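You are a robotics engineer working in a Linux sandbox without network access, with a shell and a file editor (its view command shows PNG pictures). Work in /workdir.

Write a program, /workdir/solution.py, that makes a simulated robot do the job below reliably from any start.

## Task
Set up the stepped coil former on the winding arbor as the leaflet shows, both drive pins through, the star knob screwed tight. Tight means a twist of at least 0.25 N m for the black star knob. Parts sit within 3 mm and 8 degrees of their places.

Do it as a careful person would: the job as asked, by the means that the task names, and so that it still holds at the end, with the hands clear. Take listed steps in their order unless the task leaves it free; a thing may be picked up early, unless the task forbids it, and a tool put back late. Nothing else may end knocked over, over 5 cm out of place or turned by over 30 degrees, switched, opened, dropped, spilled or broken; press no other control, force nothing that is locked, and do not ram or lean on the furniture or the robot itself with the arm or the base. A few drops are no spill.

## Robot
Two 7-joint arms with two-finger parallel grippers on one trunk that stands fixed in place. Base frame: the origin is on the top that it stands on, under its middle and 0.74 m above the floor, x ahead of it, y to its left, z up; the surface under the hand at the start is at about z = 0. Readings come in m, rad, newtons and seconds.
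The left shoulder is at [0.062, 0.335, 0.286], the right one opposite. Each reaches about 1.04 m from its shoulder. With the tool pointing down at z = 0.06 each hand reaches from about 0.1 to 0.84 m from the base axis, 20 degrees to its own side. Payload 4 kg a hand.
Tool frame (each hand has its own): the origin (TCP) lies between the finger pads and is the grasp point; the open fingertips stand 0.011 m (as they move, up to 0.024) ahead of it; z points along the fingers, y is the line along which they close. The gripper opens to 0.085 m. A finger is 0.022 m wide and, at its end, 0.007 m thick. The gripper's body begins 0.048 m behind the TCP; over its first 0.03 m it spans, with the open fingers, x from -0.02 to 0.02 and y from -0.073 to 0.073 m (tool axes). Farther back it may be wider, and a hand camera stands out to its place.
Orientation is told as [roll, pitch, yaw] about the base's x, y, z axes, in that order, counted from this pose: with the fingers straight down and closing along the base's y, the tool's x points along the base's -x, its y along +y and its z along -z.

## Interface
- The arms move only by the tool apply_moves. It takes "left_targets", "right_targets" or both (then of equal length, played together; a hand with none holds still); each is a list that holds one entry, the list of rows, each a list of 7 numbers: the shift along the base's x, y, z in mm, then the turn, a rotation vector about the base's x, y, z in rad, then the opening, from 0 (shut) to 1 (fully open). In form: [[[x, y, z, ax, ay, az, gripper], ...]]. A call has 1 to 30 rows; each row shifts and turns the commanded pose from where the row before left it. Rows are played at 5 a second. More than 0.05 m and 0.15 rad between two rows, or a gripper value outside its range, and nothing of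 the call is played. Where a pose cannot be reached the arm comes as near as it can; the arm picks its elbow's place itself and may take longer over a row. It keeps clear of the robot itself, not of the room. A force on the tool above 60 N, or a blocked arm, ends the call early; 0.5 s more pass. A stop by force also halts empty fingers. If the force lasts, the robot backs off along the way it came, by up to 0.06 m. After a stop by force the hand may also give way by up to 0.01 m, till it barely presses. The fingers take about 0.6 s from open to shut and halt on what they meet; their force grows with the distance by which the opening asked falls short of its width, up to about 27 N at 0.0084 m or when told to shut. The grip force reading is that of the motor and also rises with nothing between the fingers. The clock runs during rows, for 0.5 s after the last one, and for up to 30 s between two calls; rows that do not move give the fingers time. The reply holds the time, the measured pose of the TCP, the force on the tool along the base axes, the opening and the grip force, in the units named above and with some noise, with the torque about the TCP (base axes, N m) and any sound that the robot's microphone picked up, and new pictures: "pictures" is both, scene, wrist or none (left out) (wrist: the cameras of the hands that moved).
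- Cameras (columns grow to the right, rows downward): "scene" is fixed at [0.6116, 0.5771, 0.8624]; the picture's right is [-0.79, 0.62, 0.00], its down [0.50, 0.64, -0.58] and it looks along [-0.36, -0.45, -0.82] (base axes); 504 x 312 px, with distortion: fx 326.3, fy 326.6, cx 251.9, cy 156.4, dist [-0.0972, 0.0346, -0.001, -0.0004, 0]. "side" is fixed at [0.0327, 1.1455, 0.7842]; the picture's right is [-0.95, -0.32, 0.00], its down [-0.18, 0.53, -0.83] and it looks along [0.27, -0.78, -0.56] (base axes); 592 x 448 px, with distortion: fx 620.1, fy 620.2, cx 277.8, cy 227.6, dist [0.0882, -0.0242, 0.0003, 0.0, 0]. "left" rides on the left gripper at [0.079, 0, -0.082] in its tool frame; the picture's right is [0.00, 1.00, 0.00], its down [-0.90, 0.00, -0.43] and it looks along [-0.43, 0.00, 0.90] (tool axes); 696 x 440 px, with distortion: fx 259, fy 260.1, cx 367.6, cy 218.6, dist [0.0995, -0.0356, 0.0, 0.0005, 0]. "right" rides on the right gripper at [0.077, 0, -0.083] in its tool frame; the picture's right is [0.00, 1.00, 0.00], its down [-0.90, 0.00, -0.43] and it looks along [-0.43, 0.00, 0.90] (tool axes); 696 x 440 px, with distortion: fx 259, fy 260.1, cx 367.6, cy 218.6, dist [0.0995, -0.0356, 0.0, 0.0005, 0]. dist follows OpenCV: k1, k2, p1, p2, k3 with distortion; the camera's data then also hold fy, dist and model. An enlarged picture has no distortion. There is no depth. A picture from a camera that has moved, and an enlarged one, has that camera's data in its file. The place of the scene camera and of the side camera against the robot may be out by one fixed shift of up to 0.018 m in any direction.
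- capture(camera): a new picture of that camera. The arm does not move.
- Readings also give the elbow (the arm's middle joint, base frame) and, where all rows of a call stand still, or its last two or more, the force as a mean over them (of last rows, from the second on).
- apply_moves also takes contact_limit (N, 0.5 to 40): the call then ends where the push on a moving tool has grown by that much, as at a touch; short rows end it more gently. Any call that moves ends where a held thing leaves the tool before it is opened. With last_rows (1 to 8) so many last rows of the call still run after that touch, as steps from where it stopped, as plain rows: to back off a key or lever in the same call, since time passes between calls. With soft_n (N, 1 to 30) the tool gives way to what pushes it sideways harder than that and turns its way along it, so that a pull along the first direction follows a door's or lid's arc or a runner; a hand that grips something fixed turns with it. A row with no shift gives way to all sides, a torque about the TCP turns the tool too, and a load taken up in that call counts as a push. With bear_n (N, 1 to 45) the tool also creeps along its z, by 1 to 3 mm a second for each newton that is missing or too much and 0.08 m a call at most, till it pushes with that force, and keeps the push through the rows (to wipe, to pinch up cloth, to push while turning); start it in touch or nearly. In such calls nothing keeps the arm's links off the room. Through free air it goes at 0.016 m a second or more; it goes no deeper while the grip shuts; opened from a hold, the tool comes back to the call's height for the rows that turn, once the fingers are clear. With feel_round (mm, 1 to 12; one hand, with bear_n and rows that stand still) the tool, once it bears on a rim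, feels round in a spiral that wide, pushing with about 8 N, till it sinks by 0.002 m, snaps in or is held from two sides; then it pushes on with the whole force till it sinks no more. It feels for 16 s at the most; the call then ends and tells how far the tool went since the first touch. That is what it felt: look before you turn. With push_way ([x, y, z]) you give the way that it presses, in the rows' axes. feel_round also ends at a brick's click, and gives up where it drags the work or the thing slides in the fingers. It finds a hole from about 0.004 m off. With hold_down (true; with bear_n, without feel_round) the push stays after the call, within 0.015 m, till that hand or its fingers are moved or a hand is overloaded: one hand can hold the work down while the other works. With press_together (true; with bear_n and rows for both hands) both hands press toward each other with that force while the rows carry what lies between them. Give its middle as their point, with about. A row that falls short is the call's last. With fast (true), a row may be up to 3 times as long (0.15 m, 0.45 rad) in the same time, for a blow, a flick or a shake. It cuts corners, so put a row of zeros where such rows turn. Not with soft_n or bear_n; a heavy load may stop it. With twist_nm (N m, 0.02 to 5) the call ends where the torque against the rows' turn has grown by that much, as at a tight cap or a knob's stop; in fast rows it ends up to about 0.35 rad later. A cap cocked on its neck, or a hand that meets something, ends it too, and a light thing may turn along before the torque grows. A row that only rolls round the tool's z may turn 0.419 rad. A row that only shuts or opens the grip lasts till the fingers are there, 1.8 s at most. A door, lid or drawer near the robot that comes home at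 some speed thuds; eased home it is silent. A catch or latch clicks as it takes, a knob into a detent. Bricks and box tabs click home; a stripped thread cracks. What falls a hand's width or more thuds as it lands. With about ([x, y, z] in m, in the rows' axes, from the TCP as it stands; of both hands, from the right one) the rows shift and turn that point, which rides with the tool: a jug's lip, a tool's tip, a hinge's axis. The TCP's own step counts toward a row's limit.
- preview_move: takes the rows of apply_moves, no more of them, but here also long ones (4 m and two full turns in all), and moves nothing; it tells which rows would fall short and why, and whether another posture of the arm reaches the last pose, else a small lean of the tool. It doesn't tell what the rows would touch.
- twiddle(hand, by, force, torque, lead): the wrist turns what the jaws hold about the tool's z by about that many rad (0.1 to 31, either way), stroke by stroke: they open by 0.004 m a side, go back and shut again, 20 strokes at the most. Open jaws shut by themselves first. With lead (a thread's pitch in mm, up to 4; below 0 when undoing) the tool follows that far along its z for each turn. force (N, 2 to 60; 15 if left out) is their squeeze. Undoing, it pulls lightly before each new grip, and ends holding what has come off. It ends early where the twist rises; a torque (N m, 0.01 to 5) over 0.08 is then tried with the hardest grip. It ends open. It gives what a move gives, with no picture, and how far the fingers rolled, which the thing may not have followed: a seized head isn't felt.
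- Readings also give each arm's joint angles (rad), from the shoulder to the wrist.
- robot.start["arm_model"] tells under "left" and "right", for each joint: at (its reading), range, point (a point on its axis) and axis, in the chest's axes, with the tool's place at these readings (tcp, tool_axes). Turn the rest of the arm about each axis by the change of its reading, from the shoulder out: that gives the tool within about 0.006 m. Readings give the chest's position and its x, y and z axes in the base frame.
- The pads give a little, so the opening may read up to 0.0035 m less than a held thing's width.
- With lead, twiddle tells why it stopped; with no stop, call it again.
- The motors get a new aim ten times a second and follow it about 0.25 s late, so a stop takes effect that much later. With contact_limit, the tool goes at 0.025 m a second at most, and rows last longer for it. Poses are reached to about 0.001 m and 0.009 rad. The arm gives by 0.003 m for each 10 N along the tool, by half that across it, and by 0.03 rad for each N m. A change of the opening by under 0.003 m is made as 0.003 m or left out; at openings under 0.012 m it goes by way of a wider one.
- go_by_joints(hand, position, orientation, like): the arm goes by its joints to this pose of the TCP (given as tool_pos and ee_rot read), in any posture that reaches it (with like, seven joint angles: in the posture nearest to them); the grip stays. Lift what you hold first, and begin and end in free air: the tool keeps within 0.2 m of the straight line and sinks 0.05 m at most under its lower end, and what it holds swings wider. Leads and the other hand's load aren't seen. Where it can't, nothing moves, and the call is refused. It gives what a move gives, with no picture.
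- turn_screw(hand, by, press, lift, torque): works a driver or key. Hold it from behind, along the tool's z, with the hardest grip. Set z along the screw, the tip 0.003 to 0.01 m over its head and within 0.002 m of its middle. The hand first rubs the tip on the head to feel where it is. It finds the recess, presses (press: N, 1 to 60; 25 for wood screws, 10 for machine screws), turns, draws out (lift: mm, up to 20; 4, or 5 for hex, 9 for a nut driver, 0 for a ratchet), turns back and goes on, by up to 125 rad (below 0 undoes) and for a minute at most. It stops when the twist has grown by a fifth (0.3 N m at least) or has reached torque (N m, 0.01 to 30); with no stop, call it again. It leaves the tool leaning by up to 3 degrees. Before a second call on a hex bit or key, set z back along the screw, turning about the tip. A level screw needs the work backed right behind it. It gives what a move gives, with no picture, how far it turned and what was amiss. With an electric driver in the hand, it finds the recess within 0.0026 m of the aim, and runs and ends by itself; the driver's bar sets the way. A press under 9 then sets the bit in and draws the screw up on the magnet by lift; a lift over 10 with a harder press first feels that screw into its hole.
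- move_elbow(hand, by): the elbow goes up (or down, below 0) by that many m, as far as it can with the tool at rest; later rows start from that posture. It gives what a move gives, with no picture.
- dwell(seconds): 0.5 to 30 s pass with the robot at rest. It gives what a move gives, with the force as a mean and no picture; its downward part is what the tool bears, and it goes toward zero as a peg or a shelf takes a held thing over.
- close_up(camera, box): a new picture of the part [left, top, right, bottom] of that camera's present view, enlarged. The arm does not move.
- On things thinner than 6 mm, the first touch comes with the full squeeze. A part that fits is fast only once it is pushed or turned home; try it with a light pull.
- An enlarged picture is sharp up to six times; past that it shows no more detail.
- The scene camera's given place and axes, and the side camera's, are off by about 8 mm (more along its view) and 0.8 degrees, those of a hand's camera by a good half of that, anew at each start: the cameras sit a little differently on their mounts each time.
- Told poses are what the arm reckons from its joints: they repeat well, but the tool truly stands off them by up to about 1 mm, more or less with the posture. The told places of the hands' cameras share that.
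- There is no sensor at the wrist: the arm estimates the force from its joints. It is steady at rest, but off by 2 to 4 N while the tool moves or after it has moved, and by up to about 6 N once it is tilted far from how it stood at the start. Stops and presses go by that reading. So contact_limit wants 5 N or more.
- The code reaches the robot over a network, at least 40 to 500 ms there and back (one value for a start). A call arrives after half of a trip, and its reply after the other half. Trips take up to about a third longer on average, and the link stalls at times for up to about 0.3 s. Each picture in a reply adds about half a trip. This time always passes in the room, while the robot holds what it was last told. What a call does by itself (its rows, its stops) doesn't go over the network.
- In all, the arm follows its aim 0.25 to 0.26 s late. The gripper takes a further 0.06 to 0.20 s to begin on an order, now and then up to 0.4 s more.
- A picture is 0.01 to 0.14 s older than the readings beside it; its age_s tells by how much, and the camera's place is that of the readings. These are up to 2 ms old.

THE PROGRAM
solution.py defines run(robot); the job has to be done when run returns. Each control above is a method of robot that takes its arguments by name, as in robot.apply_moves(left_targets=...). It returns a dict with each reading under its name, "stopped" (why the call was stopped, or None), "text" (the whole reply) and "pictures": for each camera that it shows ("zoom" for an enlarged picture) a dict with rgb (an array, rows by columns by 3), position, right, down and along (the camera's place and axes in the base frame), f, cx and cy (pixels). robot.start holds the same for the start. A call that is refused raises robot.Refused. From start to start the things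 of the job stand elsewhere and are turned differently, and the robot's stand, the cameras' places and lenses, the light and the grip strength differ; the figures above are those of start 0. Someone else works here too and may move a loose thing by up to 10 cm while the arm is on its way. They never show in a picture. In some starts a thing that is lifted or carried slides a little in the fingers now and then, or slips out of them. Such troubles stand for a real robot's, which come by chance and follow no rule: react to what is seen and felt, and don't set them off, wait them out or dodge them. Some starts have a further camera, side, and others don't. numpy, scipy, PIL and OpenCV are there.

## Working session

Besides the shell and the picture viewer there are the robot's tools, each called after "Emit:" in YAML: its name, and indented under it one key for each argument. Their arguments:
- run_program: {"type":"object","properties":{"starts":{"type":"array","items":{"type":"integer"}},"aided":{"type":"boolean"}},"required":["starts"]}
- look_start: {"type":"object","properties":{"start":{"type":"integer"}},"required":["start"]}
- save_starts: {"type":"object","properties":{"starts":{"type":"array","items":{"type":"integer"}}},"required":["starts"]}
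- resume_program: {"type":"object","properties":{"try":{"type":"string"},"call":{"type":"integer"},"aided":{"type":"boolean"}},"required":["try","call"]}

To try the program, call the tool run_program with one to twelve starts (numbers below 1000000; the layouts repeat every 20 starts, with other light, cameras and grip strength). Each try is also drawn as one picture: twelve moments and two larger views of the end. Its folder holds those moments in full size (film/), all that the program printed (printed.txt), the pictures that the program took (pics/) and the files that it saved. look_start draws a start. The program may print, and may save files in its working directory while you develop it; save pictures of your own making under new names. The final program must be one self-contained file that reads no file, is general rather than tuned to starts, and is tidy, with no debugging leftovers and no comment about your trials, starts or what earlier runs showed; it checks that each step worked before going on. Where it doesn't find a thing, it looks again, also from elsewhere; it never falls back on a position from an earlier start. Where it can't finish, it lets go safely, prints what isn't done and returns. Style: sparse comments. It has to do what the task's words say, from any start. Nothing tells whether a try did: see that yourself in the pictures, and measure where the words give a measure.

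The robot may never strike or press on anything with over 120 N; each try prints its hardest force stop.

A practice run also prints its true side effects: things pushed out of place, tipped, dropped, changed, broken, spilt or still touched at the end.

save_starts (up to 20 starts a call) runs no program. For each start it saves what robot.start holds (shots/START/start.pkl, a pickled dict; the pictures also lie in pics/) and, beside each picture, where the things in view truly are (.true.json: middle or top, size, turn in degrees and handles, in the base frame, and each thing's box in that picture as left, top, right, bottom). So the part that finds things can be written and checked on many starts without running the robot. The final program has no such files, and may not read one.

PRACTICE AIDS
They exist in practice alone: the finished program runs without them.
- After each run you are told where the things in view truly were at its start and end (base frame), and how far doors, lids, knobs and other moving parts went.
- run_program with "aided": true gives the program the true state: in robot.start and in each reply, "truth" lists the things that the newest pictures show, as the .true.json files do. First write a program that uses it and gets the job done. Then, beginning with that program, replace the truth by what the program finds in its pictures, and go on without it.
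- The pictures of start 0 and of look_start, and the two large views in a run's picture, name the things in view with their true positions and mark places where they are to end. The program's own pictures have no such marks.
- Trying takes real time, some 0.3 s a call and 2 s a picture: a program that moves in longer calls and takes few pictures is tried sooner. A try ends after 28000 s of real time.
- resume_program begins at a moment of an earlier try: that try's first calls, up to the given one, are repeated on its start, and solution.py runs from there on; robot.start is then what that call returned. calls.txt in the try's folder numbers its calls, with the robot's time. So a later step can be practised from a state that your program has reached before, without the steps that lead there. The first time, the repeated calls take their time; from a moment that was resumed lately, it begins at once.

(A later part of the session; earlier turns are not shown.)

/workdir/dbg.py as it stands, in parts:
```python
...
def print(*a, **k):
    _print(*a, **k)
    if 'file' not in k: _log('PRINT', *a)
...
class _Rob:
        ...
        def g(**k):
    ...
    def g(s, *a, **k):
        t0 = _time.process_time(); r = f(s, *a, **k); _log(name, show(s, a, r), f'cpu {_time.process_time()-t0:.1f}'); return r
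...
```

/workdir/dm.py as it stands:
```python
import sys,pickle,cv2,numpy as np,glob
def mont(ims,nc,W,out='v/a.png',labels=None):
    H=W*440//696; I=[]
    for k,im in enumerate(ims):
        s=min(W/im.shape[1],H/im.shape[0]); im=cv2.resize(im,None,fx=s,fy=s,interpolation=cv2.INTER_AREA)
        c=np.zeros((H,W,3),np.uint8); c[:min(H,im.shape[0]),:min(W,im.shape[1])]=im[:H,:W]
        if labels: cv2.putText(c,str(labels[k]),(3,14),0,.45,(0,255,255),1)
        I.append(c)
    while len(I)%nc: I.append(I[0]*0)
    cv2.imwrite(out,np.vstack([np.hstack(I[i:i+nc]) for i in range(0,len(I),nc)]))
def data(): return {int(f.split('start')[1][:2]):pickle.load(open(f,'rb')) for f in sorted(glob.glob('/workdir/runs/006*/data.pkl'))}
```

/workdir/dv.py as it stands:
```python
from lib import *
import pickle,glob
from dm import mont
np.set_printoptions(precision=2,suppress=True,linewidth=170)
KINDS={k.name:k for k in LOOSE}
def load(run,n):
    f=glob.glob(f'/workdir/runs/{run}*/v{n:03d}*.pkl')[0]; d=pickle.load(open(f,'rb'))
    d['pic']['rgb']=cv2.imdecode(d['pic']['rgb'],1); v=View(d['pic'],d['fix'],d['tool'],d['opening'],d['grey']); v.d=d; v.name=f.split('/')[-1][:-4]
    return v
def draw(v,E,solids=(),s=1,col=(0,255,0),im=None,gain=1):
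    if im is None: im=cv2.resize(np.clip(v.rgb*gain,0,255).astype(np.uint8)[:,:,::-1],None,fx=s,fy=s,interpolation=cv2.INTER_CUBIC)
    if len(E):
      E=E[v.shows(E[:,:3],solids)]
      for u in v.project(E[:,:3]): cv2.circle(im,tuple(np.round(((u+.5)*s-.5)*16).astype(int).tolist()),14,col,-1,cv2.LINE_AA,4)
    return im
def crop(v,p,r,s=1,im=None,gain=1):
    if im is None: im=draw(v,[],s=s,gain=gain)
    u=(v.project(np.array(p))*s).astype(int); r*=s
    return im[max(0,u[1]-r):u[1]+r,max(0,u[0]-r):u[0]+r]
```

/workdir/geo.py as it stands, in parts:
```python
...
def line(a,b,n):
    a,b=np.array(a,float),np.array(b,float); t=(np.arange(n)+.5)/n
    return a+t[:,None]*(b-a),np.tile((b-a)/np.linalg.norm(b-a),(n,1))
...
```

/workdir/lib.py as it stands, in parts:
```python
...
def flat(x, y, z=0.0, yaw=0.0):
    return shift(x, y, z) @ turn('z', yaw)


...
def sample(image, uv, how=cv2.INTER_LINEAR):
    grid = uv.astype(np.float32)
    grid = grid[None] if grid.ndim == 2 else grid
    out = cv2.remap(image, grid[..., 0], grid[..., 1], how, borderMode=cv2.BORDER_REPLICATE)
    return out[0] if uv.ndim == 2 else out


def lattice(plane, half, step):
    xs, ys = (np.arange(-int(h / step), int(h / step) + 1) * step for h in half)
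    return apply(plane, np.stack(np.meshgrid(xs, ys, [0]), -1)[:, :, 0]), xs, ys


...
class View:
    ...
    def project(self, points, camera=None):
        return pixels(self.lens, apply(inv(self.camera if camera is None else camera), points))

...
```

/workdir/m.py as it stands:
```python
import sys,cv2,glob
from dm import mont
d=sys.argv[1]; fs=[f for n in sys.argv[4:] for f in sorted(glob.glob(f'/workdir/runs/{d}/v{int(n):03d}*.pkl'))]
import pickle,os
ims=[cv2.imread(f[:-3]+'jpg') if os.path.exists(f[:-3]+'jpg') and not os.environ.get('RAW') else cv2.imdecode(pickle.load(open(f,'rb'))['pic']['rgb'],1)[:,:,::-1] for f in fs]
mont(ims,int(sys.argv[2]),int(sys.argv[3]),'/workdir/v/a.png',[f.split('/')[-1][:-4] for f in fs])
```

```bash
cd /workdir && cat runs/018_start29/printed.txt; tail -n 50 runs/018_start29/log.txt | cut -c1-230; cat shots/0/pics/000_scene.true.json | head -c 3500
```

```text
Trying again: the medium former block is no longer where it was.
Trying again: the medium former block slipped out of the fingers.
Trying again: no medium former block is to be seen.
Trying again: no medium former block is to be seen.
Trying again: no medium former block is to be seen.
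Trying again: no medium former block is to be seen.
Trying again: no medium former block is to be seen.
Trying again: no medium former block is to be seen.
Not done: the medium former block could not be put on.
[225|529]   look v059_look_out left
[225|529] notice mpl(241,288,16|0.9) sbl(93,-161,0|0.0) spl(346,155,16|1.0) dpi(399,-207,4|0.0) dpi(401,-164,4|0.0) bco(412,-4,0|0.0) skn(357,-377,0|0.0) cpu 2.0
[228|539]   look v060_look_out right
[228|539] notice mpl(241,288,16|0.0) sbl(92,-161,0|1.1) spl(346,155,16|0.0) dpi(398,-207,4|0.8) dpi(400,-164,4|0.7) bco(412,-4,0|1.2) skn(356,-376,0|0.7) cpu 2.0
[230|549]   look v061_look_out right
[230|549] notice mpl(241,288,16|0.0) sbl(92,-161,0|0.0) spl(346,155,16|0.0) dpi(399,-165,4|0.8) dpi(398,-209,4|0.8) bco(412,-7,0|0.6) skn(357,-377,0|0.6) cpu 1.6
[232|561]   look v062_look_out right
[232|561] notice mpl(242,288,16|0.7) sbl(93,-160,0|1.1) spl(346,155,16|0.0) dpi(399,-207,4|0.9) dpi(400,-164,4|0.8) bco(413,-4,0|0.8) skn(357,-376,0|0.7) cpu 2.2
[235|574]   look v063_look_out left
[235|574] notice mpl(240,288,16|0.8) sbl(93,-160,0|0.0) spl(346,155,16|0.8) dpi(400,-163,4|0.8) dpi(399,-206,4|0.7) bco(412,-4,0|0.9) skn(357,-376,0|0.0) cpu 3.2
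[237|582]   look v064_look_out left
[237|582] notice mpl(240,288,16|0.9) sbl(93,-160,0|0.0) spl(346,155,16|0.9) dpi(400,-163,4|0.0) dpi(399,-206,4|0.0) bco(412,-4,0|0.0) skn(357,-376,0|0.0) cpu 2.6
[237|582] PRINT Trying again: no medium former block is to be seen.
[239|586]   look v065_recover left
[239|586] notice mpl(240,288,16|0.9) sbl(93,-160,0|0.0) spl(346,155,16|0.0) dpi(400,-163,4|0.0) dpi(399,-206,4|0.0) bco(412,-4,0|0.0) skn(357,-376,0|0.0) cpu 1.0
[239|586] STEP medium former block
[242|596]   look v066_look_out right
[242|596] notice mpl(240,288,16|0.0) sbl(93,-161,0|1.0) spl(346,155,16|0.0) dpi(399,-207,4|0.8) dpi(400,-164,4|0.8) bco(412,-4,0|0.0) skn(357,-376,0|0.6) cpu 1.4
[245|604]   look v067_look_out left
[245|604] notice mpl(240,287,16|0.9) sbl(93,-161,0|0.0) spl(346,155,16|1.0) dpi(399,-207,4|0.0) dpi(400,-164,4|0.0) bco(412,-4,0|0.0) skn(357,-376,0|0.0) cpu 2.1
[248|614]   look v068_look_out right
[248|614] notice mpl(240,287,16|0.0) sbl(91,-160,0|1.1) spl(346,155,16|0.0) dpi(398,-207,4|0.8) dpi(399,-163,4|0.7) bco(412,-4,0|1.2) skn(356,-375,0|0.7) cpu 1.8
[250|623]   look v069_look_out right
[250|623] notice mpl(240,287,16|0.0) sbl(91,-160,0|0.0) spl(346,155,16|0.0) dpi(400,-165,4|0.9) dpi(399,-209,4|0.8) bco(413,-6,0|0.7) skn(357,-377,0|0.6) cpu 1.3
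[252|635]   look v070_look_out right
[252|635] notice mpl(242,288,16|0.7) sbl(93,-161,0|1.1) spl(346,155,16|0.0) dpi(400,-207,4|0.9) dpi(401,-164,4|0.8) bco(413,-4,0|0.9) skn(357,-376,0|0.8) cpu 2.3
[255|649]   look v071_look_out left
[255|649] notice mpl(240,288,16|0.8) sbl(93,-161,0|0.0) spl(346,155,16|0.9) dpi(400,-164,4|0.8) dpi(399,-207,4|0.7) bco(412,-4,0|0.9) skn(357,-376,0|0.0) cpu 2.4
[257|656]   look v072_look_out left
[257|656] notice mpl(240,288,16|1.0) sbl(93,-161,0|0.0) spl(346,155,16|0.9) dpi(400,-164,4|0.0) dpi(399,-207,4|0.0) bco(412,-4,0|0.0) skn(357,-376,0|0.0) cpu 3.0
[257|656] PRINT Trying again: no medium former block is to be seen.
[259|660]   look v073_recover left
[259|660] notice mpl(240,288,16|1.0) sbl(93,-161,0|0.0) spl(346,155,16|0.0) dpi(400,-164,4|0.0) dpi(399,-207,4|0.0) bco(412,-4,0|0.0) skn(357,-376,0|0.0) cpu 1.0
[259|660] STEP medium former block
[262|670]   look v074_look_out right
[262|670] notice mpl(240,288,16|0.0) sbl(93,-161,0|0.9) spl(346,155,16|0.0) dpi(399,-207,4|0.9) dpi(400,-164,4|0.8) bco(412,-4,0|0.0) skn(357,-376,0|0.7) cpu 1.4
[265|678]   look v075_look_out left
[265|678] notice mpl(241,288,16|0.9) sbl(93,-161,0|0.0) spl(346,155,16|1.0) dpi(399,-207,4|0.0) dpi(400,-164,4|0.0) bco(412,-4,0|0.0) skn(357,-376,0|0.0) cpu 1.8
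[268|687]   look v076_look_out right
[268|687] notice mpl(241,288,16|0.0) sbl(91,-161,0|1.0) spl(346,155,16|0.0) dpi(398,-207,4|0.9) dpi(399,-164,4|0.7) bco(412,-4,0|1.2) skn(355,-376,0|0.7) cpu 2.1
[270|697]   look v077_look_out right
[270|697] notice mpl(241,288,16|0.0) sbl(91,-161,0|0.0) spl(346,155,16|0.0) dpi(399,-209,4|0.8) dpi(399,-165,4|0.8) bco(412,-7,0|0.6) skn(356,-377,0|0.7) cpu 1.6
[272|709]   look v078_look_out right
[272|709] notice mpl(242,287,16|0.6) sbl(93,-161,0|1.1) spl(346,155,16|0.0) dpi(399,-207,4|0.9) dpi(400,-164,4|0.8) bco(413,-4,0|1.0) skn(357,-376,0|0.8) cpu 2.3
[275|723]   look v079_look_out left
[275|723] notice mpl(240,288,16|0.8) sbl(93,-161,0|0.0) spl(346,155,16|0.9) dpi(400,-164,4|0.8) dpi(399,-207,4|0.7) bco(412,-4,0|0.9) skn(357,-376,0|0.0) cpu 2.2
[277|730]   look v080_look_out left
[277|730] notice mpl(240,288,16|1.0) sbl(93,-161,0|0.0) spl(346,154,16|0.9) dpi(400,-164,4|0.0) dpi(399,-207,4|0.0) bco(412,-4,0|0.0) skn(357,-376,0|0.0) cpu 2.5
[277|730] PRINT Trying again: no medium former block is to be seen.
[277|730] PRINT Not done: the medium former block could not be put on.
{"time_s": 0.0, "things": [{"name": "large cheek plate", "centre": [0.272, 0.289, 0.019], "size": [0.116, 0.056, 0.005], "yaw": -98.0, "tilt": 0, "foot_top_z": [0.016, 0.021], "box": [261, 185, 284, 221]}, {"name": "large former block", "centre": [0.396, -0.366, 0.007], "size": [0.1, 0.042, 0.014], "yaw": 13.0, "tilt": 0, "foot_top_z": [0.0, 0.014], "box": [123, 88, 148, 107]}, {"name": "large cheek plate", "centre": [0.382, 0.419, 0.019], "size": [0.116, 0.056, 0.005], "yaw": -98.0, "tilt": 0, "foot_top_z": [0.016, 0.021], "box": [260, 240, 297, 284]}, {"name": "medium former block", "centre": [0.459, 0.095, 0.007], "size": [0.084, 0.036, 0.014], "yaw": 86.0,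 "tilt": 0, "foot_top_z": [0.0, 0.014], "box": [176, 180, 197, 206]}, {"name": "medium cheek plate", "centre": [0.293, 0.432, 0.019], "size": [0.1, 0.05, 0.005], "yaw": -98.0, "tilt": 0, "foot_top_z": [0.016, 0.021], "box": [298, 235, 323, 263]}, {"name": "small former block", "centre": [0.098, -0.048, 0.007], "size": [0.068, 0.03, 0.014], "yaw": 48.0, "tilt": 0, "foot_top_z": [0.0, 0.014], "box": [248, 102, 257, 119]}, {"name": "small cheek plate", "centre": [0.361, 0.276, 0.019], "size": [0.084, 0.044, 0.005], "yaw": -98.0, "tilt": 0, "foot_top_z": [0.016, 0.021], "box": [238, 203, 263, 231]}, {"name": "red-headed drive pin", "centre": [0.401, -0.063, 0.046], "size": [0.014, 0.014, 0.084], "yaw": -90.0, "tilt": 1, "foot_top_z": [0.004, 0.088], "box": [168, 132, 175, 144]}, {"name": "red-headed drive pin", "centre": [0.4, -0.107, 0.046], "size": [0.014, 0.014, 0.084], "yaw": -90.0, "tilt": 0, "foot_top_z": [0.004, 0.088], "box": [163, 123, 169, 135]}, {"name": "brass collar", "centre": [0.18, 0.192, 0.008], "size": [0.024, 0.024, 0.016], "yaw": 162.0, "tilt": 0, "foot_top_z": [0.0, 0.016], "box": [275, 162, 284, 170]}, {"name": "black star knob", "centre": [0.074, -0.204, 0.012], "size": [0.044, 0.044, 0.024], "yaw": 130.0, "tilt": 0, "foot_top_z": [0.0, 0.024], "box": [225, 76, 237, 87]}, {"name": "winding arbor", "centre": [0.32, 0.09, 0.058], "size": [0.124, 0.124, 0.115], "yaw": -90.0, "tilt": 0, "foot_top_z": [0.0, 0.115], "box": [204, 145, 243, 186]}, {"name": "coil former leaflet", "centre": [0.608, 0.044, 0.133], "size": [0.42, 0.193, 0.265], "yaw": -95.0, "tilt": 0, "foot_top_z": [0.0, 0.265], "box": [54, 109, 197, 292]}, {"name": "ribbed plywood board", "centre": [0.327, 0.354, 0.008], "size": [0.28, 0.17, 0.016], "yaw": -98.0, "tilt": 0, "foot_top_z": [0.0, 0.016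], "box": [226, 181, 326, 294]}, {"name": "small blue-ended wire reel", "centre": [0.645, 0.52, 0.031], "size": [0.072, 0.072, 0.062], "yaw": -90.0, "tilt": 0, "foot_top_z": [0.0, 0.062]}, {"name": "small black-ended wire reel", "centre": [0.66, 0.62, 0.04], "size": [0.072, 0.072, 0.08], "yaw": -90.0, "tilt": 0, "foot_top_z": [0.0, 0.08]}]}
```

View /workdir/start0/pics/000_side.png

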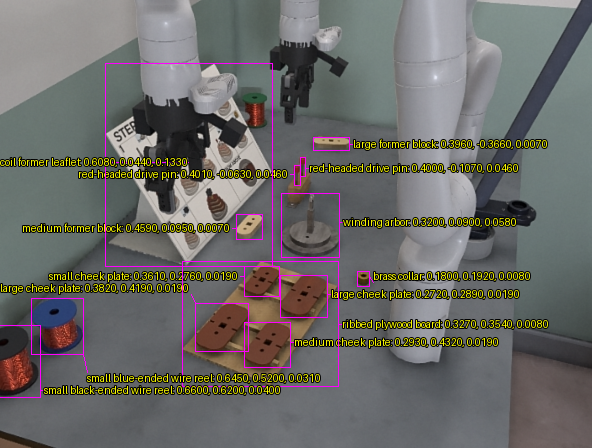

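```bash
cd /workdir && RAW=1 python m.py 018_start26 2 700 47 48 49 50 && cp v/a.png v/b.png; grep -n "slipped" -B12 runs/018_start29/log.txt | cut -c1-220 | head -40; grep -n "slipped" -A6 runs/018_start29/log.txt | cut -c1-220; grep -n "slipped" -B12 runs/018_start26/log.txt | cut -c1-220
```

```text
103-[142|266]   look v030_recover right
104-[142|266] notice mbl(406,-519,0|1.5) mpl(241,287,16|0.0) sbl(91,-161,0|0.0) spl(346,154,16|0.0) dpi(400,-207,4|0.0) dpi(401,-164,4|0.0) bco(412,-4,0|0.0) skn(358,-376,0|1.0) cpu 0.5
105-[142|266] STEP medium former block
106-[142|266] plan medium former block [ 405.7 -518.6    0. ] y163.3 l0.0 right spin 0.0 tilt 0 off 0 gap 0.020 roll 0 mounts True cpu 0.1
107-[145|270]   look v031_approach right
108-[145|270] notice mbl(406,-519,0|1.5) mpl(241,287,16|0.0) sbl(91,-161,0|0.0) spl(346,154,16|0.0) dpi(400,-207,4|0.0) dpi(401,-164,4|0.0) bco(412,-4,0|0.0) skn(359,-377,0|0.9) cpu 0.4
109-[145|270] plan medium former block [ 405.8 -519.     0. ] y163.3 l0.0 right spin 0.0 tilt 0 off 0 gap 0.020 roll 0 mounts True cpu 0.1
110-[149|274]   look v032_take right
111-[149|274]     fit measure medium former block 1.00 d [ 0.2 -0.1  0.1] [0.1 0.1 0. ] -> [ 405.6 -518.9    0.1] y163.3 l0.1 err [-0.4  0.1  0.1] -0.7
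112-[149|274]     fit measure medium former block 1.00 d [ 0. -0.  0.] [0. 0. 0.] -> [ 405.5 -518.9    0. ] y163.3 l0.0 err [-0.5  0.1  0. ] -0.7
113-[153|280] creep right off [-0.5  0.8  0.6] F [ 1.5 -0.2 -0.1] None cpu 0.0
114-[157|288]   call go_by_joints stopped (right hand): the held thing left the tool; the commanded pose is now the measured one ['heard: thud']
115:[158|290] PRINT Trying again: the medium former block slipped out of the fingers.
115:[158|290] PRINT Trying again: the medium former block slipped out of the fingers.
116-[160|292]   look v033_recover right
117-[160|292] notice mpl(241,287,16|0.0) sbl(91,-161,0|0.0) spl(346,154,16|0.0) dpi(401,-163,4|1.0) dpi(400,-207,4|0.9) bco(412,-4,0|0.0) skn(357,-375,0|1.0) cpu 0.5
118-[160|292] STEP medium former block
119-[162|296]   look v034_look_out right
120-[162|296] notice mpl(241,287,16|0.0) sbl(93,-161,0|1.0) spl(346,154,16|0.0) dpi(399,-207,4|0.9) dpi(400,-164,4|0.8) bco(412,-4,0|0.0) skn(357,-376,0|0.6) cpu 1.6
121-[165|304]   look v035_look_out left
165-[244|446]     fit is_seated small former block 0.95 d [-0.4  0.4  0.6] [-0.2  0.2  0. ] -> [370.2  39.7  65.7] y-89.7 l0.3 err [ 0.3 -0.3  0.7] 0.3
166-[244|446] is_seated small former block True cpu 0.1
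167-[244|446] STEP small cheek plate
168-[244|446] plan small cheek plate [332.2 202.7  16. ] y89.4 l0.0 left spin 0.0 tilt 0 off 0 gap 0.020 roll 0 mounts True cpu 0.3
169-[249|457]   look v046_approach left
170-[249|457] notice spl(331,201,16|0.9) dpi(450,-156,4|0.0) dpi(451,-113,4|0.0) bco(350,-334,0|0.0) skn(265,-274,0|0.0) cpu 0.2
171-[249|457] plan small cheek plate [331.3 201.4  16. ] y89.8 l0.0 left spin 0.0 tilt 0 off 0 gap 0.020 roll 0 mounts True cpu 0.2
172-[253|461]   look v047_take left
173-[253|461]     fit measure small cheek plate 0.94 d [0.7 0.2 0.1] [ 0.  -0.1  0.3] -> [331.1 202.1  16.1] y90.1 l0.1 err [ 0.1  0.1 -0.4] 0.1
174-[253|461]     fit measure small cheek plate 0.94 d [-0.  0.  0.] [ 0.  0. -0.] -> [331.1 202.2  16. ] y90.1 l0.0 err [ 0.1  0.2 -0.5] 0.1
175-[256|466] creep left off [ 0.3 -0.1  0.2] F [0.2 0.3 0.9] None cpu 0.0
176-[259|471]   call apply_moves stopped in row 8 (left hand): the held thing left the tool; the commanded pose is now the measured one ['heard: thud']
177:[260|473] PRINT Trying again: the small cheek plate slipped out of the fingers.
```

View /workdir/v/b.png

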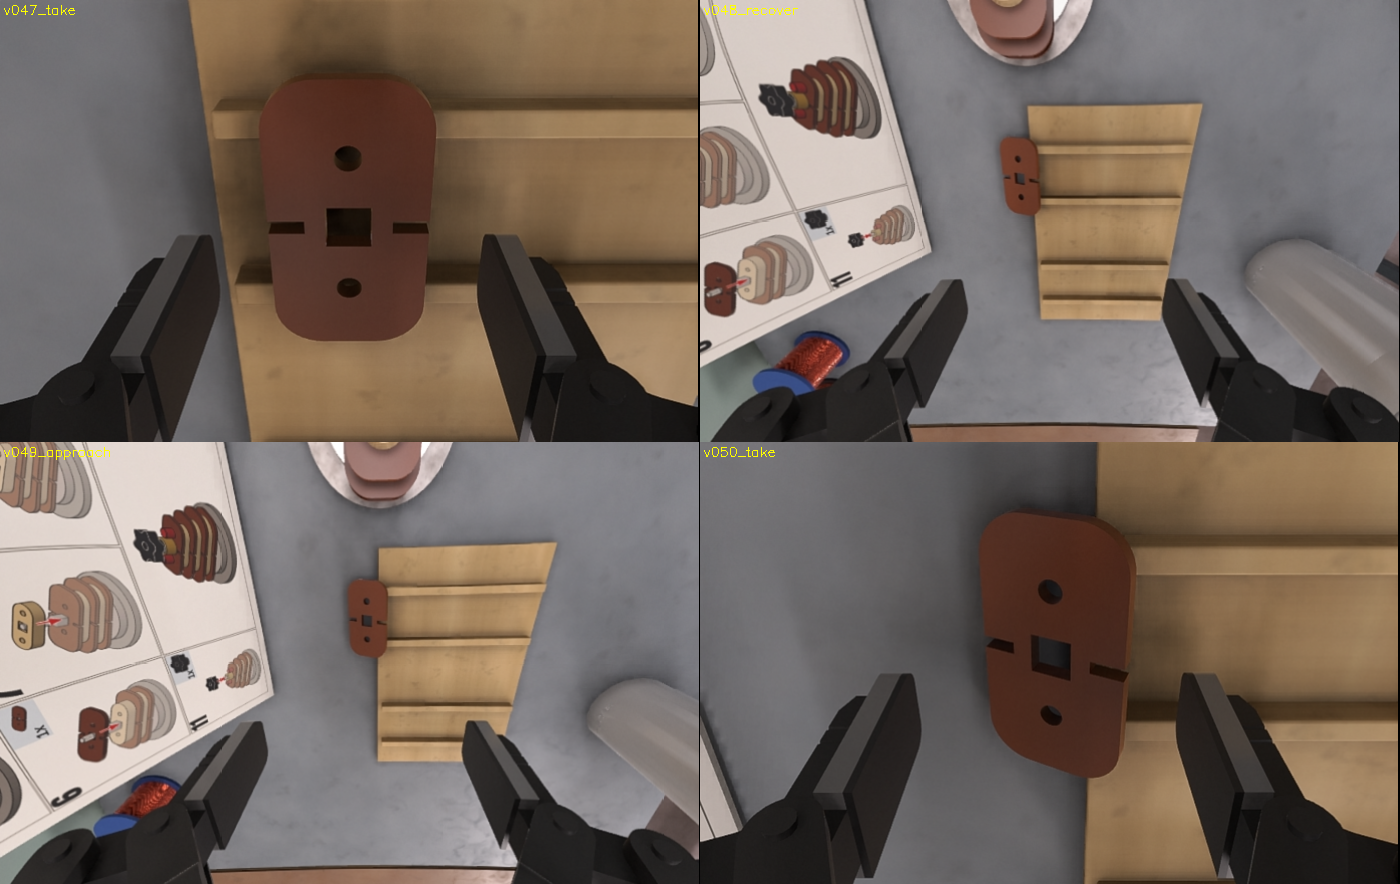

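```bash
cd /workdir && RAW=1 python m.py 018_start29 2 700 33 34 36 39; python - <<'E'
from dv import *
v=load('018_start29',34)
for t in v.d['truth']:
    if 'medium f' in t['name'] or 'holder' in t['name']: print(t)
v=load('018_start26',50)
for t in v.d['truth']:
    if 'small ch' in t['name'] or 'board' in t['name']: print(t)
E
```

```text
{'name': 'medium former block', 'centre': [0.437, -0.23, 0.018], 'size': [0.084, 0.036, 0.014], 'yaw': -77.0, 'tilt': 90, 'foot_top_z': [0.0, 0.036]}
{'name': 'small cheek plate', 'centre': [0.383, 0.205, 0.011], 'size': [0.084, 0.044, 0.005], 'yaw': -90.0, 'tilt': 24, 'foot_top_z': [0.0, 0.023]}
{'name': 'ribbed plywood board', 'centre': [0.286, 0.274, 0.008], 'size': [0.28, 0.17, 0.016], 'yaw': -90.0, 'tilt': 0, 'foot_top_z': [0.0, 0.016]}
```

View /workdir/v/a.png

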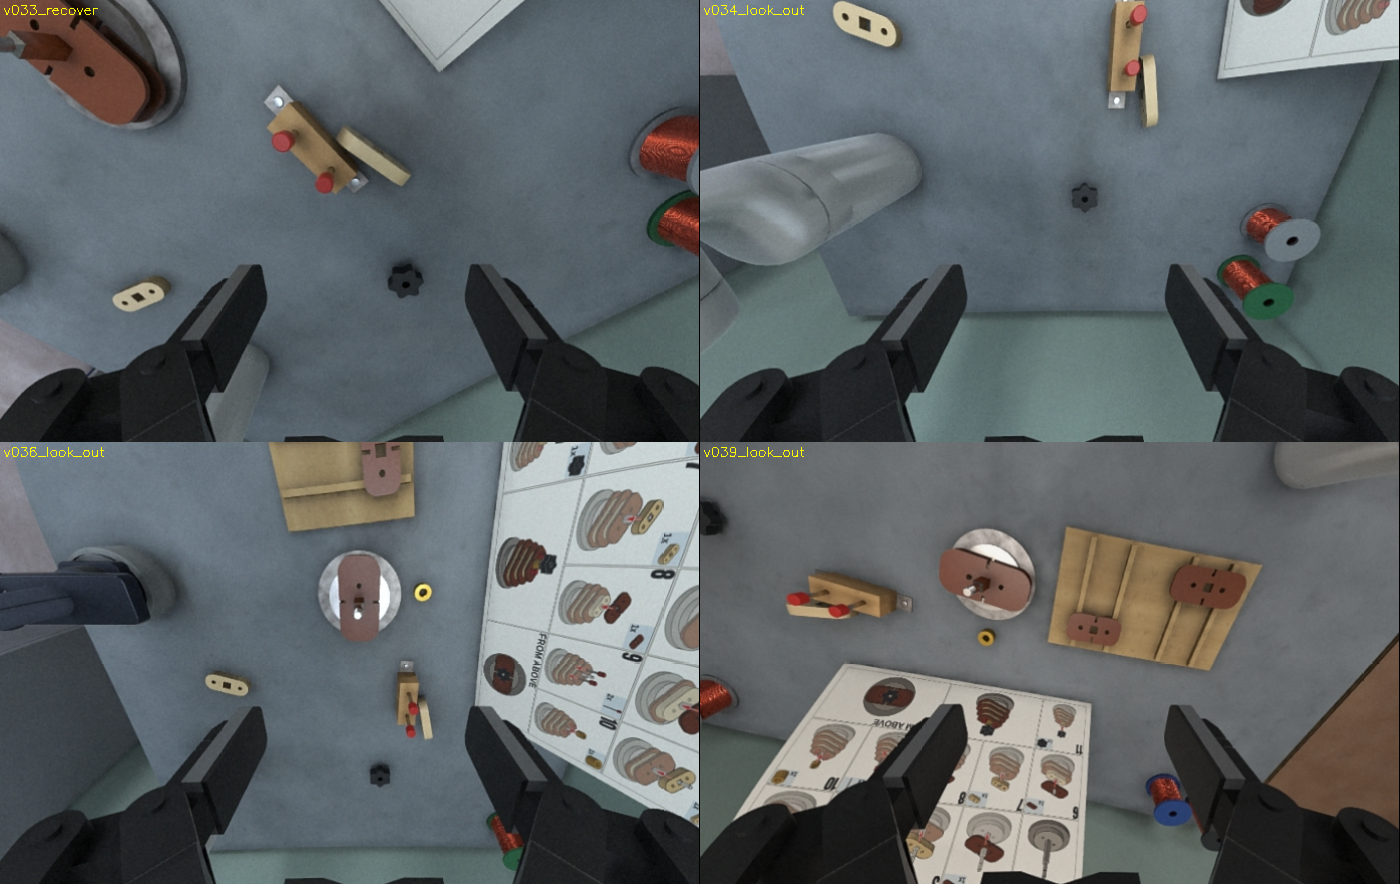

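```bash
cd /workdir && for d in runs/01[3-8]*; do echo "== $d"; grep -h "held thing left\|Trying again\|REFUSED" $d/log.txt | cut -c1-150 | uniq | head -6; done; echo; grep -h "fit measure" runs/01[5-8]*/log.txt | awk '{for(i=1;i<=NF;i++) if($i=="d"){print $(i-2), $(i-1); break}}' | sort | uniq -c | awk '{printf "%s:%s(%s) ", $2,$3,$1} END{print ""}'; python - <<'E'
import json,glob,numpy as np
for s in range(20):
    T={}
    L=[]
    for f in glob.glob(f'shots/{s}/pics/*.true.json'):
        for t in json.load(open(f))['things']:
            T[(t['name'],tuple(t['centre']))]=t
    b=[t for t in T.values() if 'board' in t['name']][0]
    a=np.radians(b['yaw']);R=np.array([[np.cos(a),np.sin(a)],[-np.sin(a),np.cos(a)]])
    print(s,b['centre'][:2],b['yaw'],b['size'],[(t['name'][0],*np.round(R@(np.array(t['centre'])-b['centre'])[:2]*1e3).astype(int).tolist(),int(t['yaw']-b['yaw'])) for t in T.values() if 'plate' in t['name']])
E
```

```text
== runs/013_start21
[160|337]   call apply_moves stopped in row 6 (right hand): the held thing left the tool; the commanded pose is now the measured one []
[161|339] PRINT Trying again: the medium former block slipped out of the fingers.
[198|411] PRINT Trying again: the hands cannot get at the medium cheek plate.
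[204|426] PRINT Trying again: the hands cannot get at the medium cheek plate.
[225|475]   call apply_moves stopped in row 3 (right hand): the held thing left the tool; the commanded pose is now the measured one []
[226|476] PRINT Trying again: the medium cheek plate slipped out of the fingers.
== runs/014_start21
== runs/015_start21
== runs/016_start22
== runs/016_start23
[345|525]   call go_by_joints stopped (right hand): the held thing left the tool; the commanded pose is now the measured one ['heard: thud']
[346|526] PRINT Trying again: the brass collar slipped out of the fingers.
[363|548]   call go_by_joints stopped (right hand): the held thing left the tool; the commanded pose is now the measured one ['heard: thud']
[364|550] PRINT Trying again: the brass collar slipped out of the fingers.
== runs/016_start24
[211|441] PRINT Trying again: the small former block is no longer where it was.
== runs/016_start28
[101|205] PRINT Trying again: the hands cannot get at the large cheek plate.
[146|308] PRINT Trying again: the hands cannot get at the medium former block.
[151|320] PRINT Trying again: the hands cannot get at the medium former block.
[156|333] PRINT Trying again: the hands cannot get at the medium former block.
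[161|345] PRINT Trying again: the hands cannot get at the medium former block.
[166|357] PRINT Trying again: the hands cannot get at the medium former block.
== runs/017_start28
== runs/018_start25
[305|488]   call apply_moves stopped in row 5 (right hand): the held thing left the tool; the commanded pose is now the measured one []
[306|489] PRINT Trying again: the drive pin slipped out of the fingers.
[381|592]   call apply_moves stopped in row 5 (right hand): the held thing left the tool; the commanded pose is now the measured one []
[382|594] PRINT Trying again: the brass collar slipped out of the fingers.
== runs/018_start26
[259|471]   call apply_moves stopped in row 8 (left hand): the held thing left the tool; the commanded pose is now the measured one ['heard: thud']
[260|473] PRINT Trying again: the small cheek plate slipped out of the fingers.
[269|482] PRINT Trying again: the small cheek plate is no longer where it was.
[279|494] PRINT Trying again: the small cheek plate is no longer where it was.
[289|506] PRINT Trying again: the small cheek plate is no longer where it was.
[299|518] PRINT Trying again: the small cheek plate is no longer where it was.
== runs/018_start27
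== runs/018_start29
[139|261] PRINT Trying again: the medium former block is no longer where it was.
[157|288]   call go_by_joints stopped (right hand): the held thing left the tool; the commanded pose is now the measured one ['heard: thud']
[158|290] PRINT Trying again: the medium former block slipped out of the fingers.
[177|357] PRINT Trying again: no medium former block is to be seen.
[197|432] PRINT Trying again: no medium former block is to be seen.
[217|507] PRINT Trying again: no medium former block is to be seen.
== runs/018_start30
[40|121]   call apply_moves stopped in row 7 (left hand): the held thing left the tool; the commanded pose is now the measured one []
[41|123] PRINT Trying again: the large cheek plate slipped out of the fingers.
[177|360] PRINT Trying again: the medium former block is no longer where it was.
== runs/018_start31
== runs/018_start40
[109|258] REFUSED go_by_joints it found no way there; nothing moved
[109|258] PRINT Trying again: the left arm cannot get there: it found no way there; nothing moved.

block:0.00(3) block:0.07(2) block:0.09(1) block:0.88(1) block:0.93(3) block:0.94(5) block:0.95(7) block:0.96(5) block:0.97(16) block:0.98(4) block:0.99(3) block:1.00(16) collar:0.96(1) collar:0.97(1) collar:0.99(2) collar:1.00(7) knob:0.94(2) knob:0.95(2) knob:0.97(4) pin:0.85(1) pin:0.90(1) pin:0.91(3) pin:0.92(2) pin:0.93(2) pin:0.95(2) pin:0.96(1) pin:0.98(5) plate:0.27(1) plate:0.29(2) plate:0.30(3) plate:0.32(4) plate:0.33(1) plate:0.70(1) plate:0.81(1) plate:0.83(4) plate:0.84(2) plate:0.85(3) plate:0.86(4) plate:0.87(6) plate:0.89(1) plate:0.90(7) plate:0.91(4) plate:0.92(14) plate:0.93(10) plate:0.94(11) plate:0.95(8) plate:0.96(3) plate:0.97(1) plate:0.98(4) 
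0 [0.327, 0.354] -98.0 [0.28, 0.17, 0.016] [('l', 72, -45, 0), ('l', -72, 45, 0), ('m', -73, -45, 0), ('s', 73, 45, 0)]
1 [0.272, 0.329] -92.0 [0.28, 0.17, 0.016] [('l', 72, -45, 0), ('l', -73, 45, 0), ('m', -72, -45, 0), ('s', 71, 46, 0)]
2 [0.291, 0.268] -103.0 [0.28, 0.17, 0.016] [('l', 73, -45, 0), ('l', -72, 44, 0), ('m', -71, -46, 0), ('s', 72, 45, 0)]
3 [0.259, 0.181] -81.0 [0.28, 0.17, 0.016] [('l', 73, -46, 0), ('l', -72, 45, 0), ('m', -72, -45, 0), ('s', 73, 44, 0)]
4 [0.395, 0.338] -92.0 [0.28, 0.17, 0.016] [('l', 73, -45, 0), ('l', -72, 45, 0), ('m', -71, -46, 0), ('s', 72, 45, 0)]
5 [0.356, 0.13] -89.0 [0.28, 0.17, 0.016] [('l', 72, -45, 0), ('l', -72, 44, 0), ('m', -72, -46, 0), ('s', 72, 45, 0)]
6 [0.287, 0.274] -90.0 [0.28, 0.17, 0.016] [('l', 72, -46, 0), ('l', -72, 45, 0), ('m', -72, -45, 0), ('s', 72, 44, 0)]
7 [0.36, 0.222] -98.0 [0.28, 0.17, 0.016] [('l', 73, -44, 0), ('l', -72, 44, 0), ('m', -71, -45, 0), ('s', 72, 46, 0)]
8 [0.364, 0.295] -101.0 [0.28, 0.17, 0.016] [('l', 71, -45, 0), ('l', -72, 46, 0), ('m', -73, -45, 0), ('s', 72, 45, 0)]
9 [0.294, 0.221] -84.0 [0.28, 0.17, 0.016] [('l', 72, -45, 0), ('l', -73, 44, 0), ('m', -72, -46, 0), ('s', 71, 46, 0)]
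10 [0.383, 0.213] -109.0 [0.28, 0.17, 0.016] [('l', 73, -45, 0), ('l', -72, 45, 0), ('m', -71, -45, 0), ('s', 72, 45, 0)]
11 [0.364, 0.317] -64.0 [0.28, 0.17, 0.016] [('l', 72, -45, 0), ('l', -72, 45, 0), ('m', -72, -45, 0), ('s', 72, 45, 0)]
12 [0.37, 0.18] -71.0 [0.28, 0.17, 0.016] [('l', 71, -45, 0), ('l', -72, 45, 0), ('m', -73, -45, 0), ('s', 72, 45, 0)]
13 [0.27, 0.303] -100.0 [0.28, 0.17, 0.016] [('l', 72, -45, 0), ('l', -72, 45, 0), ('m', -72, -44, 0), ('s', 72, 45, 0)]
14 [0.276, 0.149] -83.0 [0.28, 0.17, 0.016] [('l', 72, -45, 0), ('l', -72, 45, 0), ('m', -72, -45, 0), ('s', 72, 45, 0)]
15 [0.315, 0.184] -68.0 [0.28, 0.17, 0.016] [('l', 73, -44, 0), ('l', -73, 44, 0), ('m', -72, -45, 0), ('s', 71, 46, 0)]
16 [0.299, 0.136] -106.0 [0.28, 0.17, 0.016] [('l', 71, -46, 0), ('l', -72, 45, 0), ('m', -72, -45, 0), ('s', 72, 45, 0)]
17 [0.384, 0.33] -88.0 [0.28, 0.17, 0.016] [('l', 71, -46, 0), ('l', -72, 46, 0), ('m', -73, -44, 0), ('s', 72, 45, 0)]
18 [0.329, 0.188] -70.0 [0.28, 0.17, 0.016] [('l', 72, -45, 0), ('l', -72, 44, 0), ('m', -73, -45, 0), ('s', 71, 44, 0)]
19 [0.293, 0.209] -93.0 [0.28, 0.17, 0.016] [('l', 72, -44, 0), ('l', -72, 44, 0), ('m', -72, -46, 0), ('s', 72, 46, 0)]grep: runs/014_start21/log.txt: No such file or directory
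grep: runs/015_start21/log.txt: No such file or directory
grep: runs/017_start28/log.txt: No such file or directory
```

```bash
cd /workdir && python - <<'E'
from dv import *
ims=[]
for run,n in (('018_start26',49),('018_start26',48)):
    v=load(run,n)
    b=[t for t in v.d['truth'] if 'board' in t['name']][0]
    T=flat(*b['centre'][:2],0.016,np.radians(b['yaw']))
    pts,xs,ys=lattice(T,(0.16,0.1),0.00025)
    im=np.clip(sample(v.rgb,v.project(pts),cv2.INTER_CUBIC),0,255).astype(np.uint8)[:,:,::-1].copy()
    for x in range(-150,151,10):
        u=int((x*1e-3-xs[0])/0.00025); cv2.line(im,(u,0),(u,30 if x%50 else 60),(0,0,255),1)
    for y in range(-90,91,10):
        u=int((y*1e-3-ys[0])/0.00025); cv2.line(im,(0,u),(30 if y%50 else 60,u),(0,0,255),1)
    ims.append(im)
    p=im[300:500].astype(float).mean((0,2)); g=np.gradient(ndimage.gaussian_filter1d(p,2))
    print([(round(xs[i]*1e3,1),round(g[i],1)) for i in range(1,len(g)-1) if abs(g[i])>1 and abs(g[i])>=abs(g[i-1]) and abs(g[i])>=abs(g[i+1])])
cv2.imwrite('v/a.png',ims[0])
E
```

```text
[(np.float64(-128.5), np.float64(3.3)), (np.float64(-102.8), np.float64(1.0)), (np.float64(-95.2), np.float64(-9.4)), (np.float64(-87.0), np.float64(5.1)), (np.float64(-82.0), np.float64(1.6)), (np.float64(-46.5), np.float64(2.7)), (np.float64(-39.0), np.float64(-12.4)), (np.float64(-33.0), np.float64(5.9)), (np.float64(41.0), np.float64(4.2)), (np.float64(48.8), np.float64(-10.7)), (np.float64(51.8), np.float64(4.7)), (np.float64(56.5), np.float64(1.3)), (np.float64(58.0), np.float64(1.3)), (np.float64(92.8), np.float64(-1.1)), (np.float64(96.8), np.float64(5.7)), (np.float64(104.5), np.float64(-14.5)), (np.float64(106.2), np.float64(7.2)), (np.float64(110.2), np.float64(1.4)), (np.float64(140.8), np.float64(-9.1)), (np.float64(142.8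), np.float64(1.2)), (np.float64(145.2), np.float64(1.1))]
[(np.float64(-129.0), np.float64(5.9)), (np.float64(-126.5), np.float64(-1.3)), (np.float64(-102.8), np.float64(1.3)), (np.float64(-95.5), np.float64(-10.5)), (np.float64(-87.3), np.float64(3.5)), (np.float64(-81.5), np.float64(1.7)), (np.float64(-47.5), np.float64(1.7)), (np.float64(-39.8), np.float64(-8.6)), (np.float64(-32.8), np.float64(3.4)), (np.float64(-28.2), np.float64(1.7)), (np.float64(40.8), np.float64(3.9)), (np.float64(48.2), np.float64(-10.8)), (np.float64(51.8), np.float64(4.9)), (np.float64(55.2), np.float64(1.3)), (np.float64(58.5), np.float64(1.1)), (np.float64(90.2), np.float64(-1.0)), (np.float64(96.5), np.float64(6.2)), (np.float64(104.2), np.float64(-6.6)), (np.float64(107.0), np.float64(1.1)), (np.float64(109.2), np.float64(2.4)), (np.float64(140.5), np.float64(-8.4)), (np.float64(143.3), np.float64(1.7))]
```

View /workdir/v/a.png

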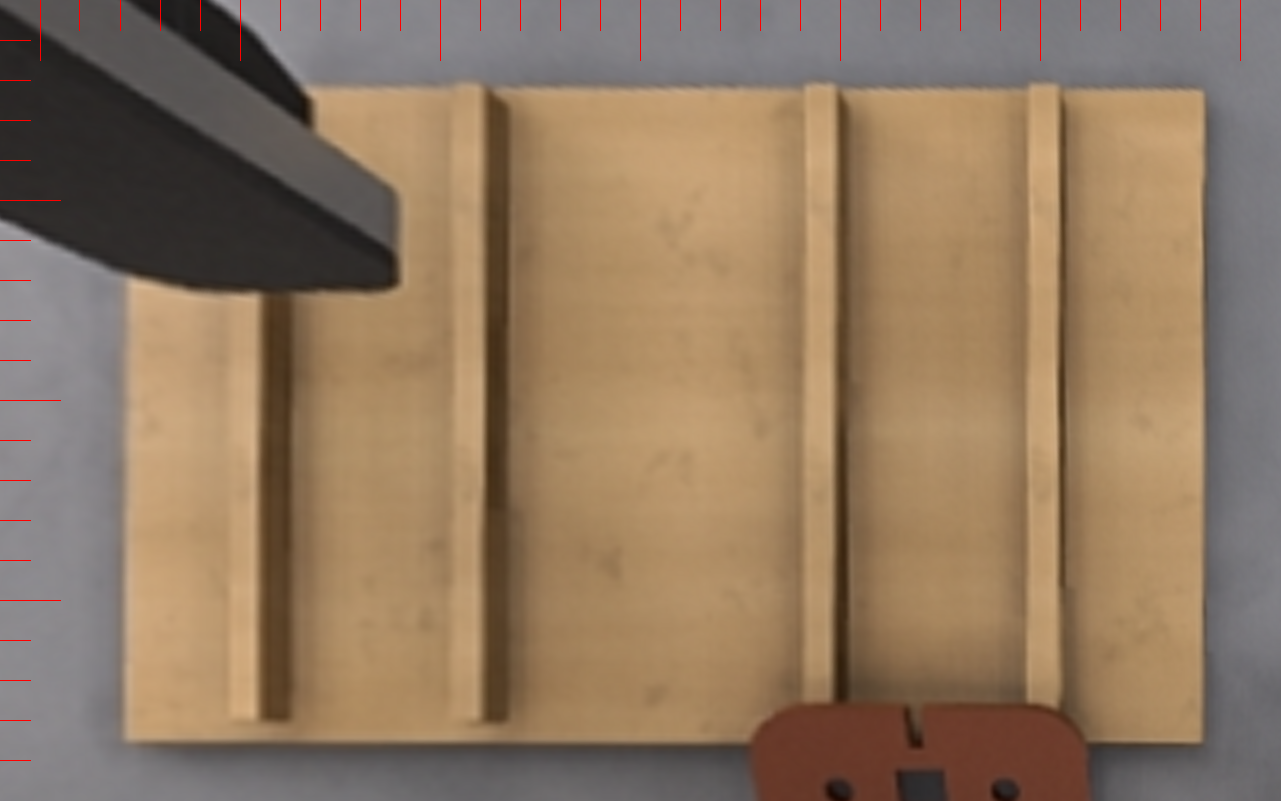

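```bash
cd /workdir && cat > t13.py <<'E'
from dv import *
import sys
C={
 'plate': lambda l,r,y: (r>0.15)&(abs(r-y-0.215)<0.235),
 'block': lambda l,r,y: (l>0.05)&(abs(y-0.275)<0.175)&(abs(r-y+0.115)<0.135),
 'collar': lambda l,r,y: (y>0.3)&(y-r>0.2),
 'knob': lambda l,r,y: (l<-0.5)&(abs(r)<0.15)&(abs(y)<0.12),
 'pin': lambda l,r,y: r-y>0.38}
col={'plate':(0,0,160),'block':(255,255,255),'collar':(0,220,255),'knob':(255,0,0),'pin':(255,0,255)}
ims=[]
for run,n in [('018_start29',33),('018_start29',39),('018_start26',48),('018_start30',3),('016_start23',3),('018_start25',3)]:
    v=load(run,n)
    c=np.log(v.smooth+4)-v.grey; l,r,y=c.mean(-1),c[...,0]-c[...,1],c[...,1]-c[...,2]
    im=v.rgb.astype(np.uint8)[:,:,::-1].copy(); m=np.full_like(im,70)
    for k in C: m[C[k](l,r,y)&(v.free>0)]=col[k]
    ims+=[im,m]
mont(ims,4,480,'v/a.png',['']*len(ims))
E
python t13.py
```

```text
(no output)
```

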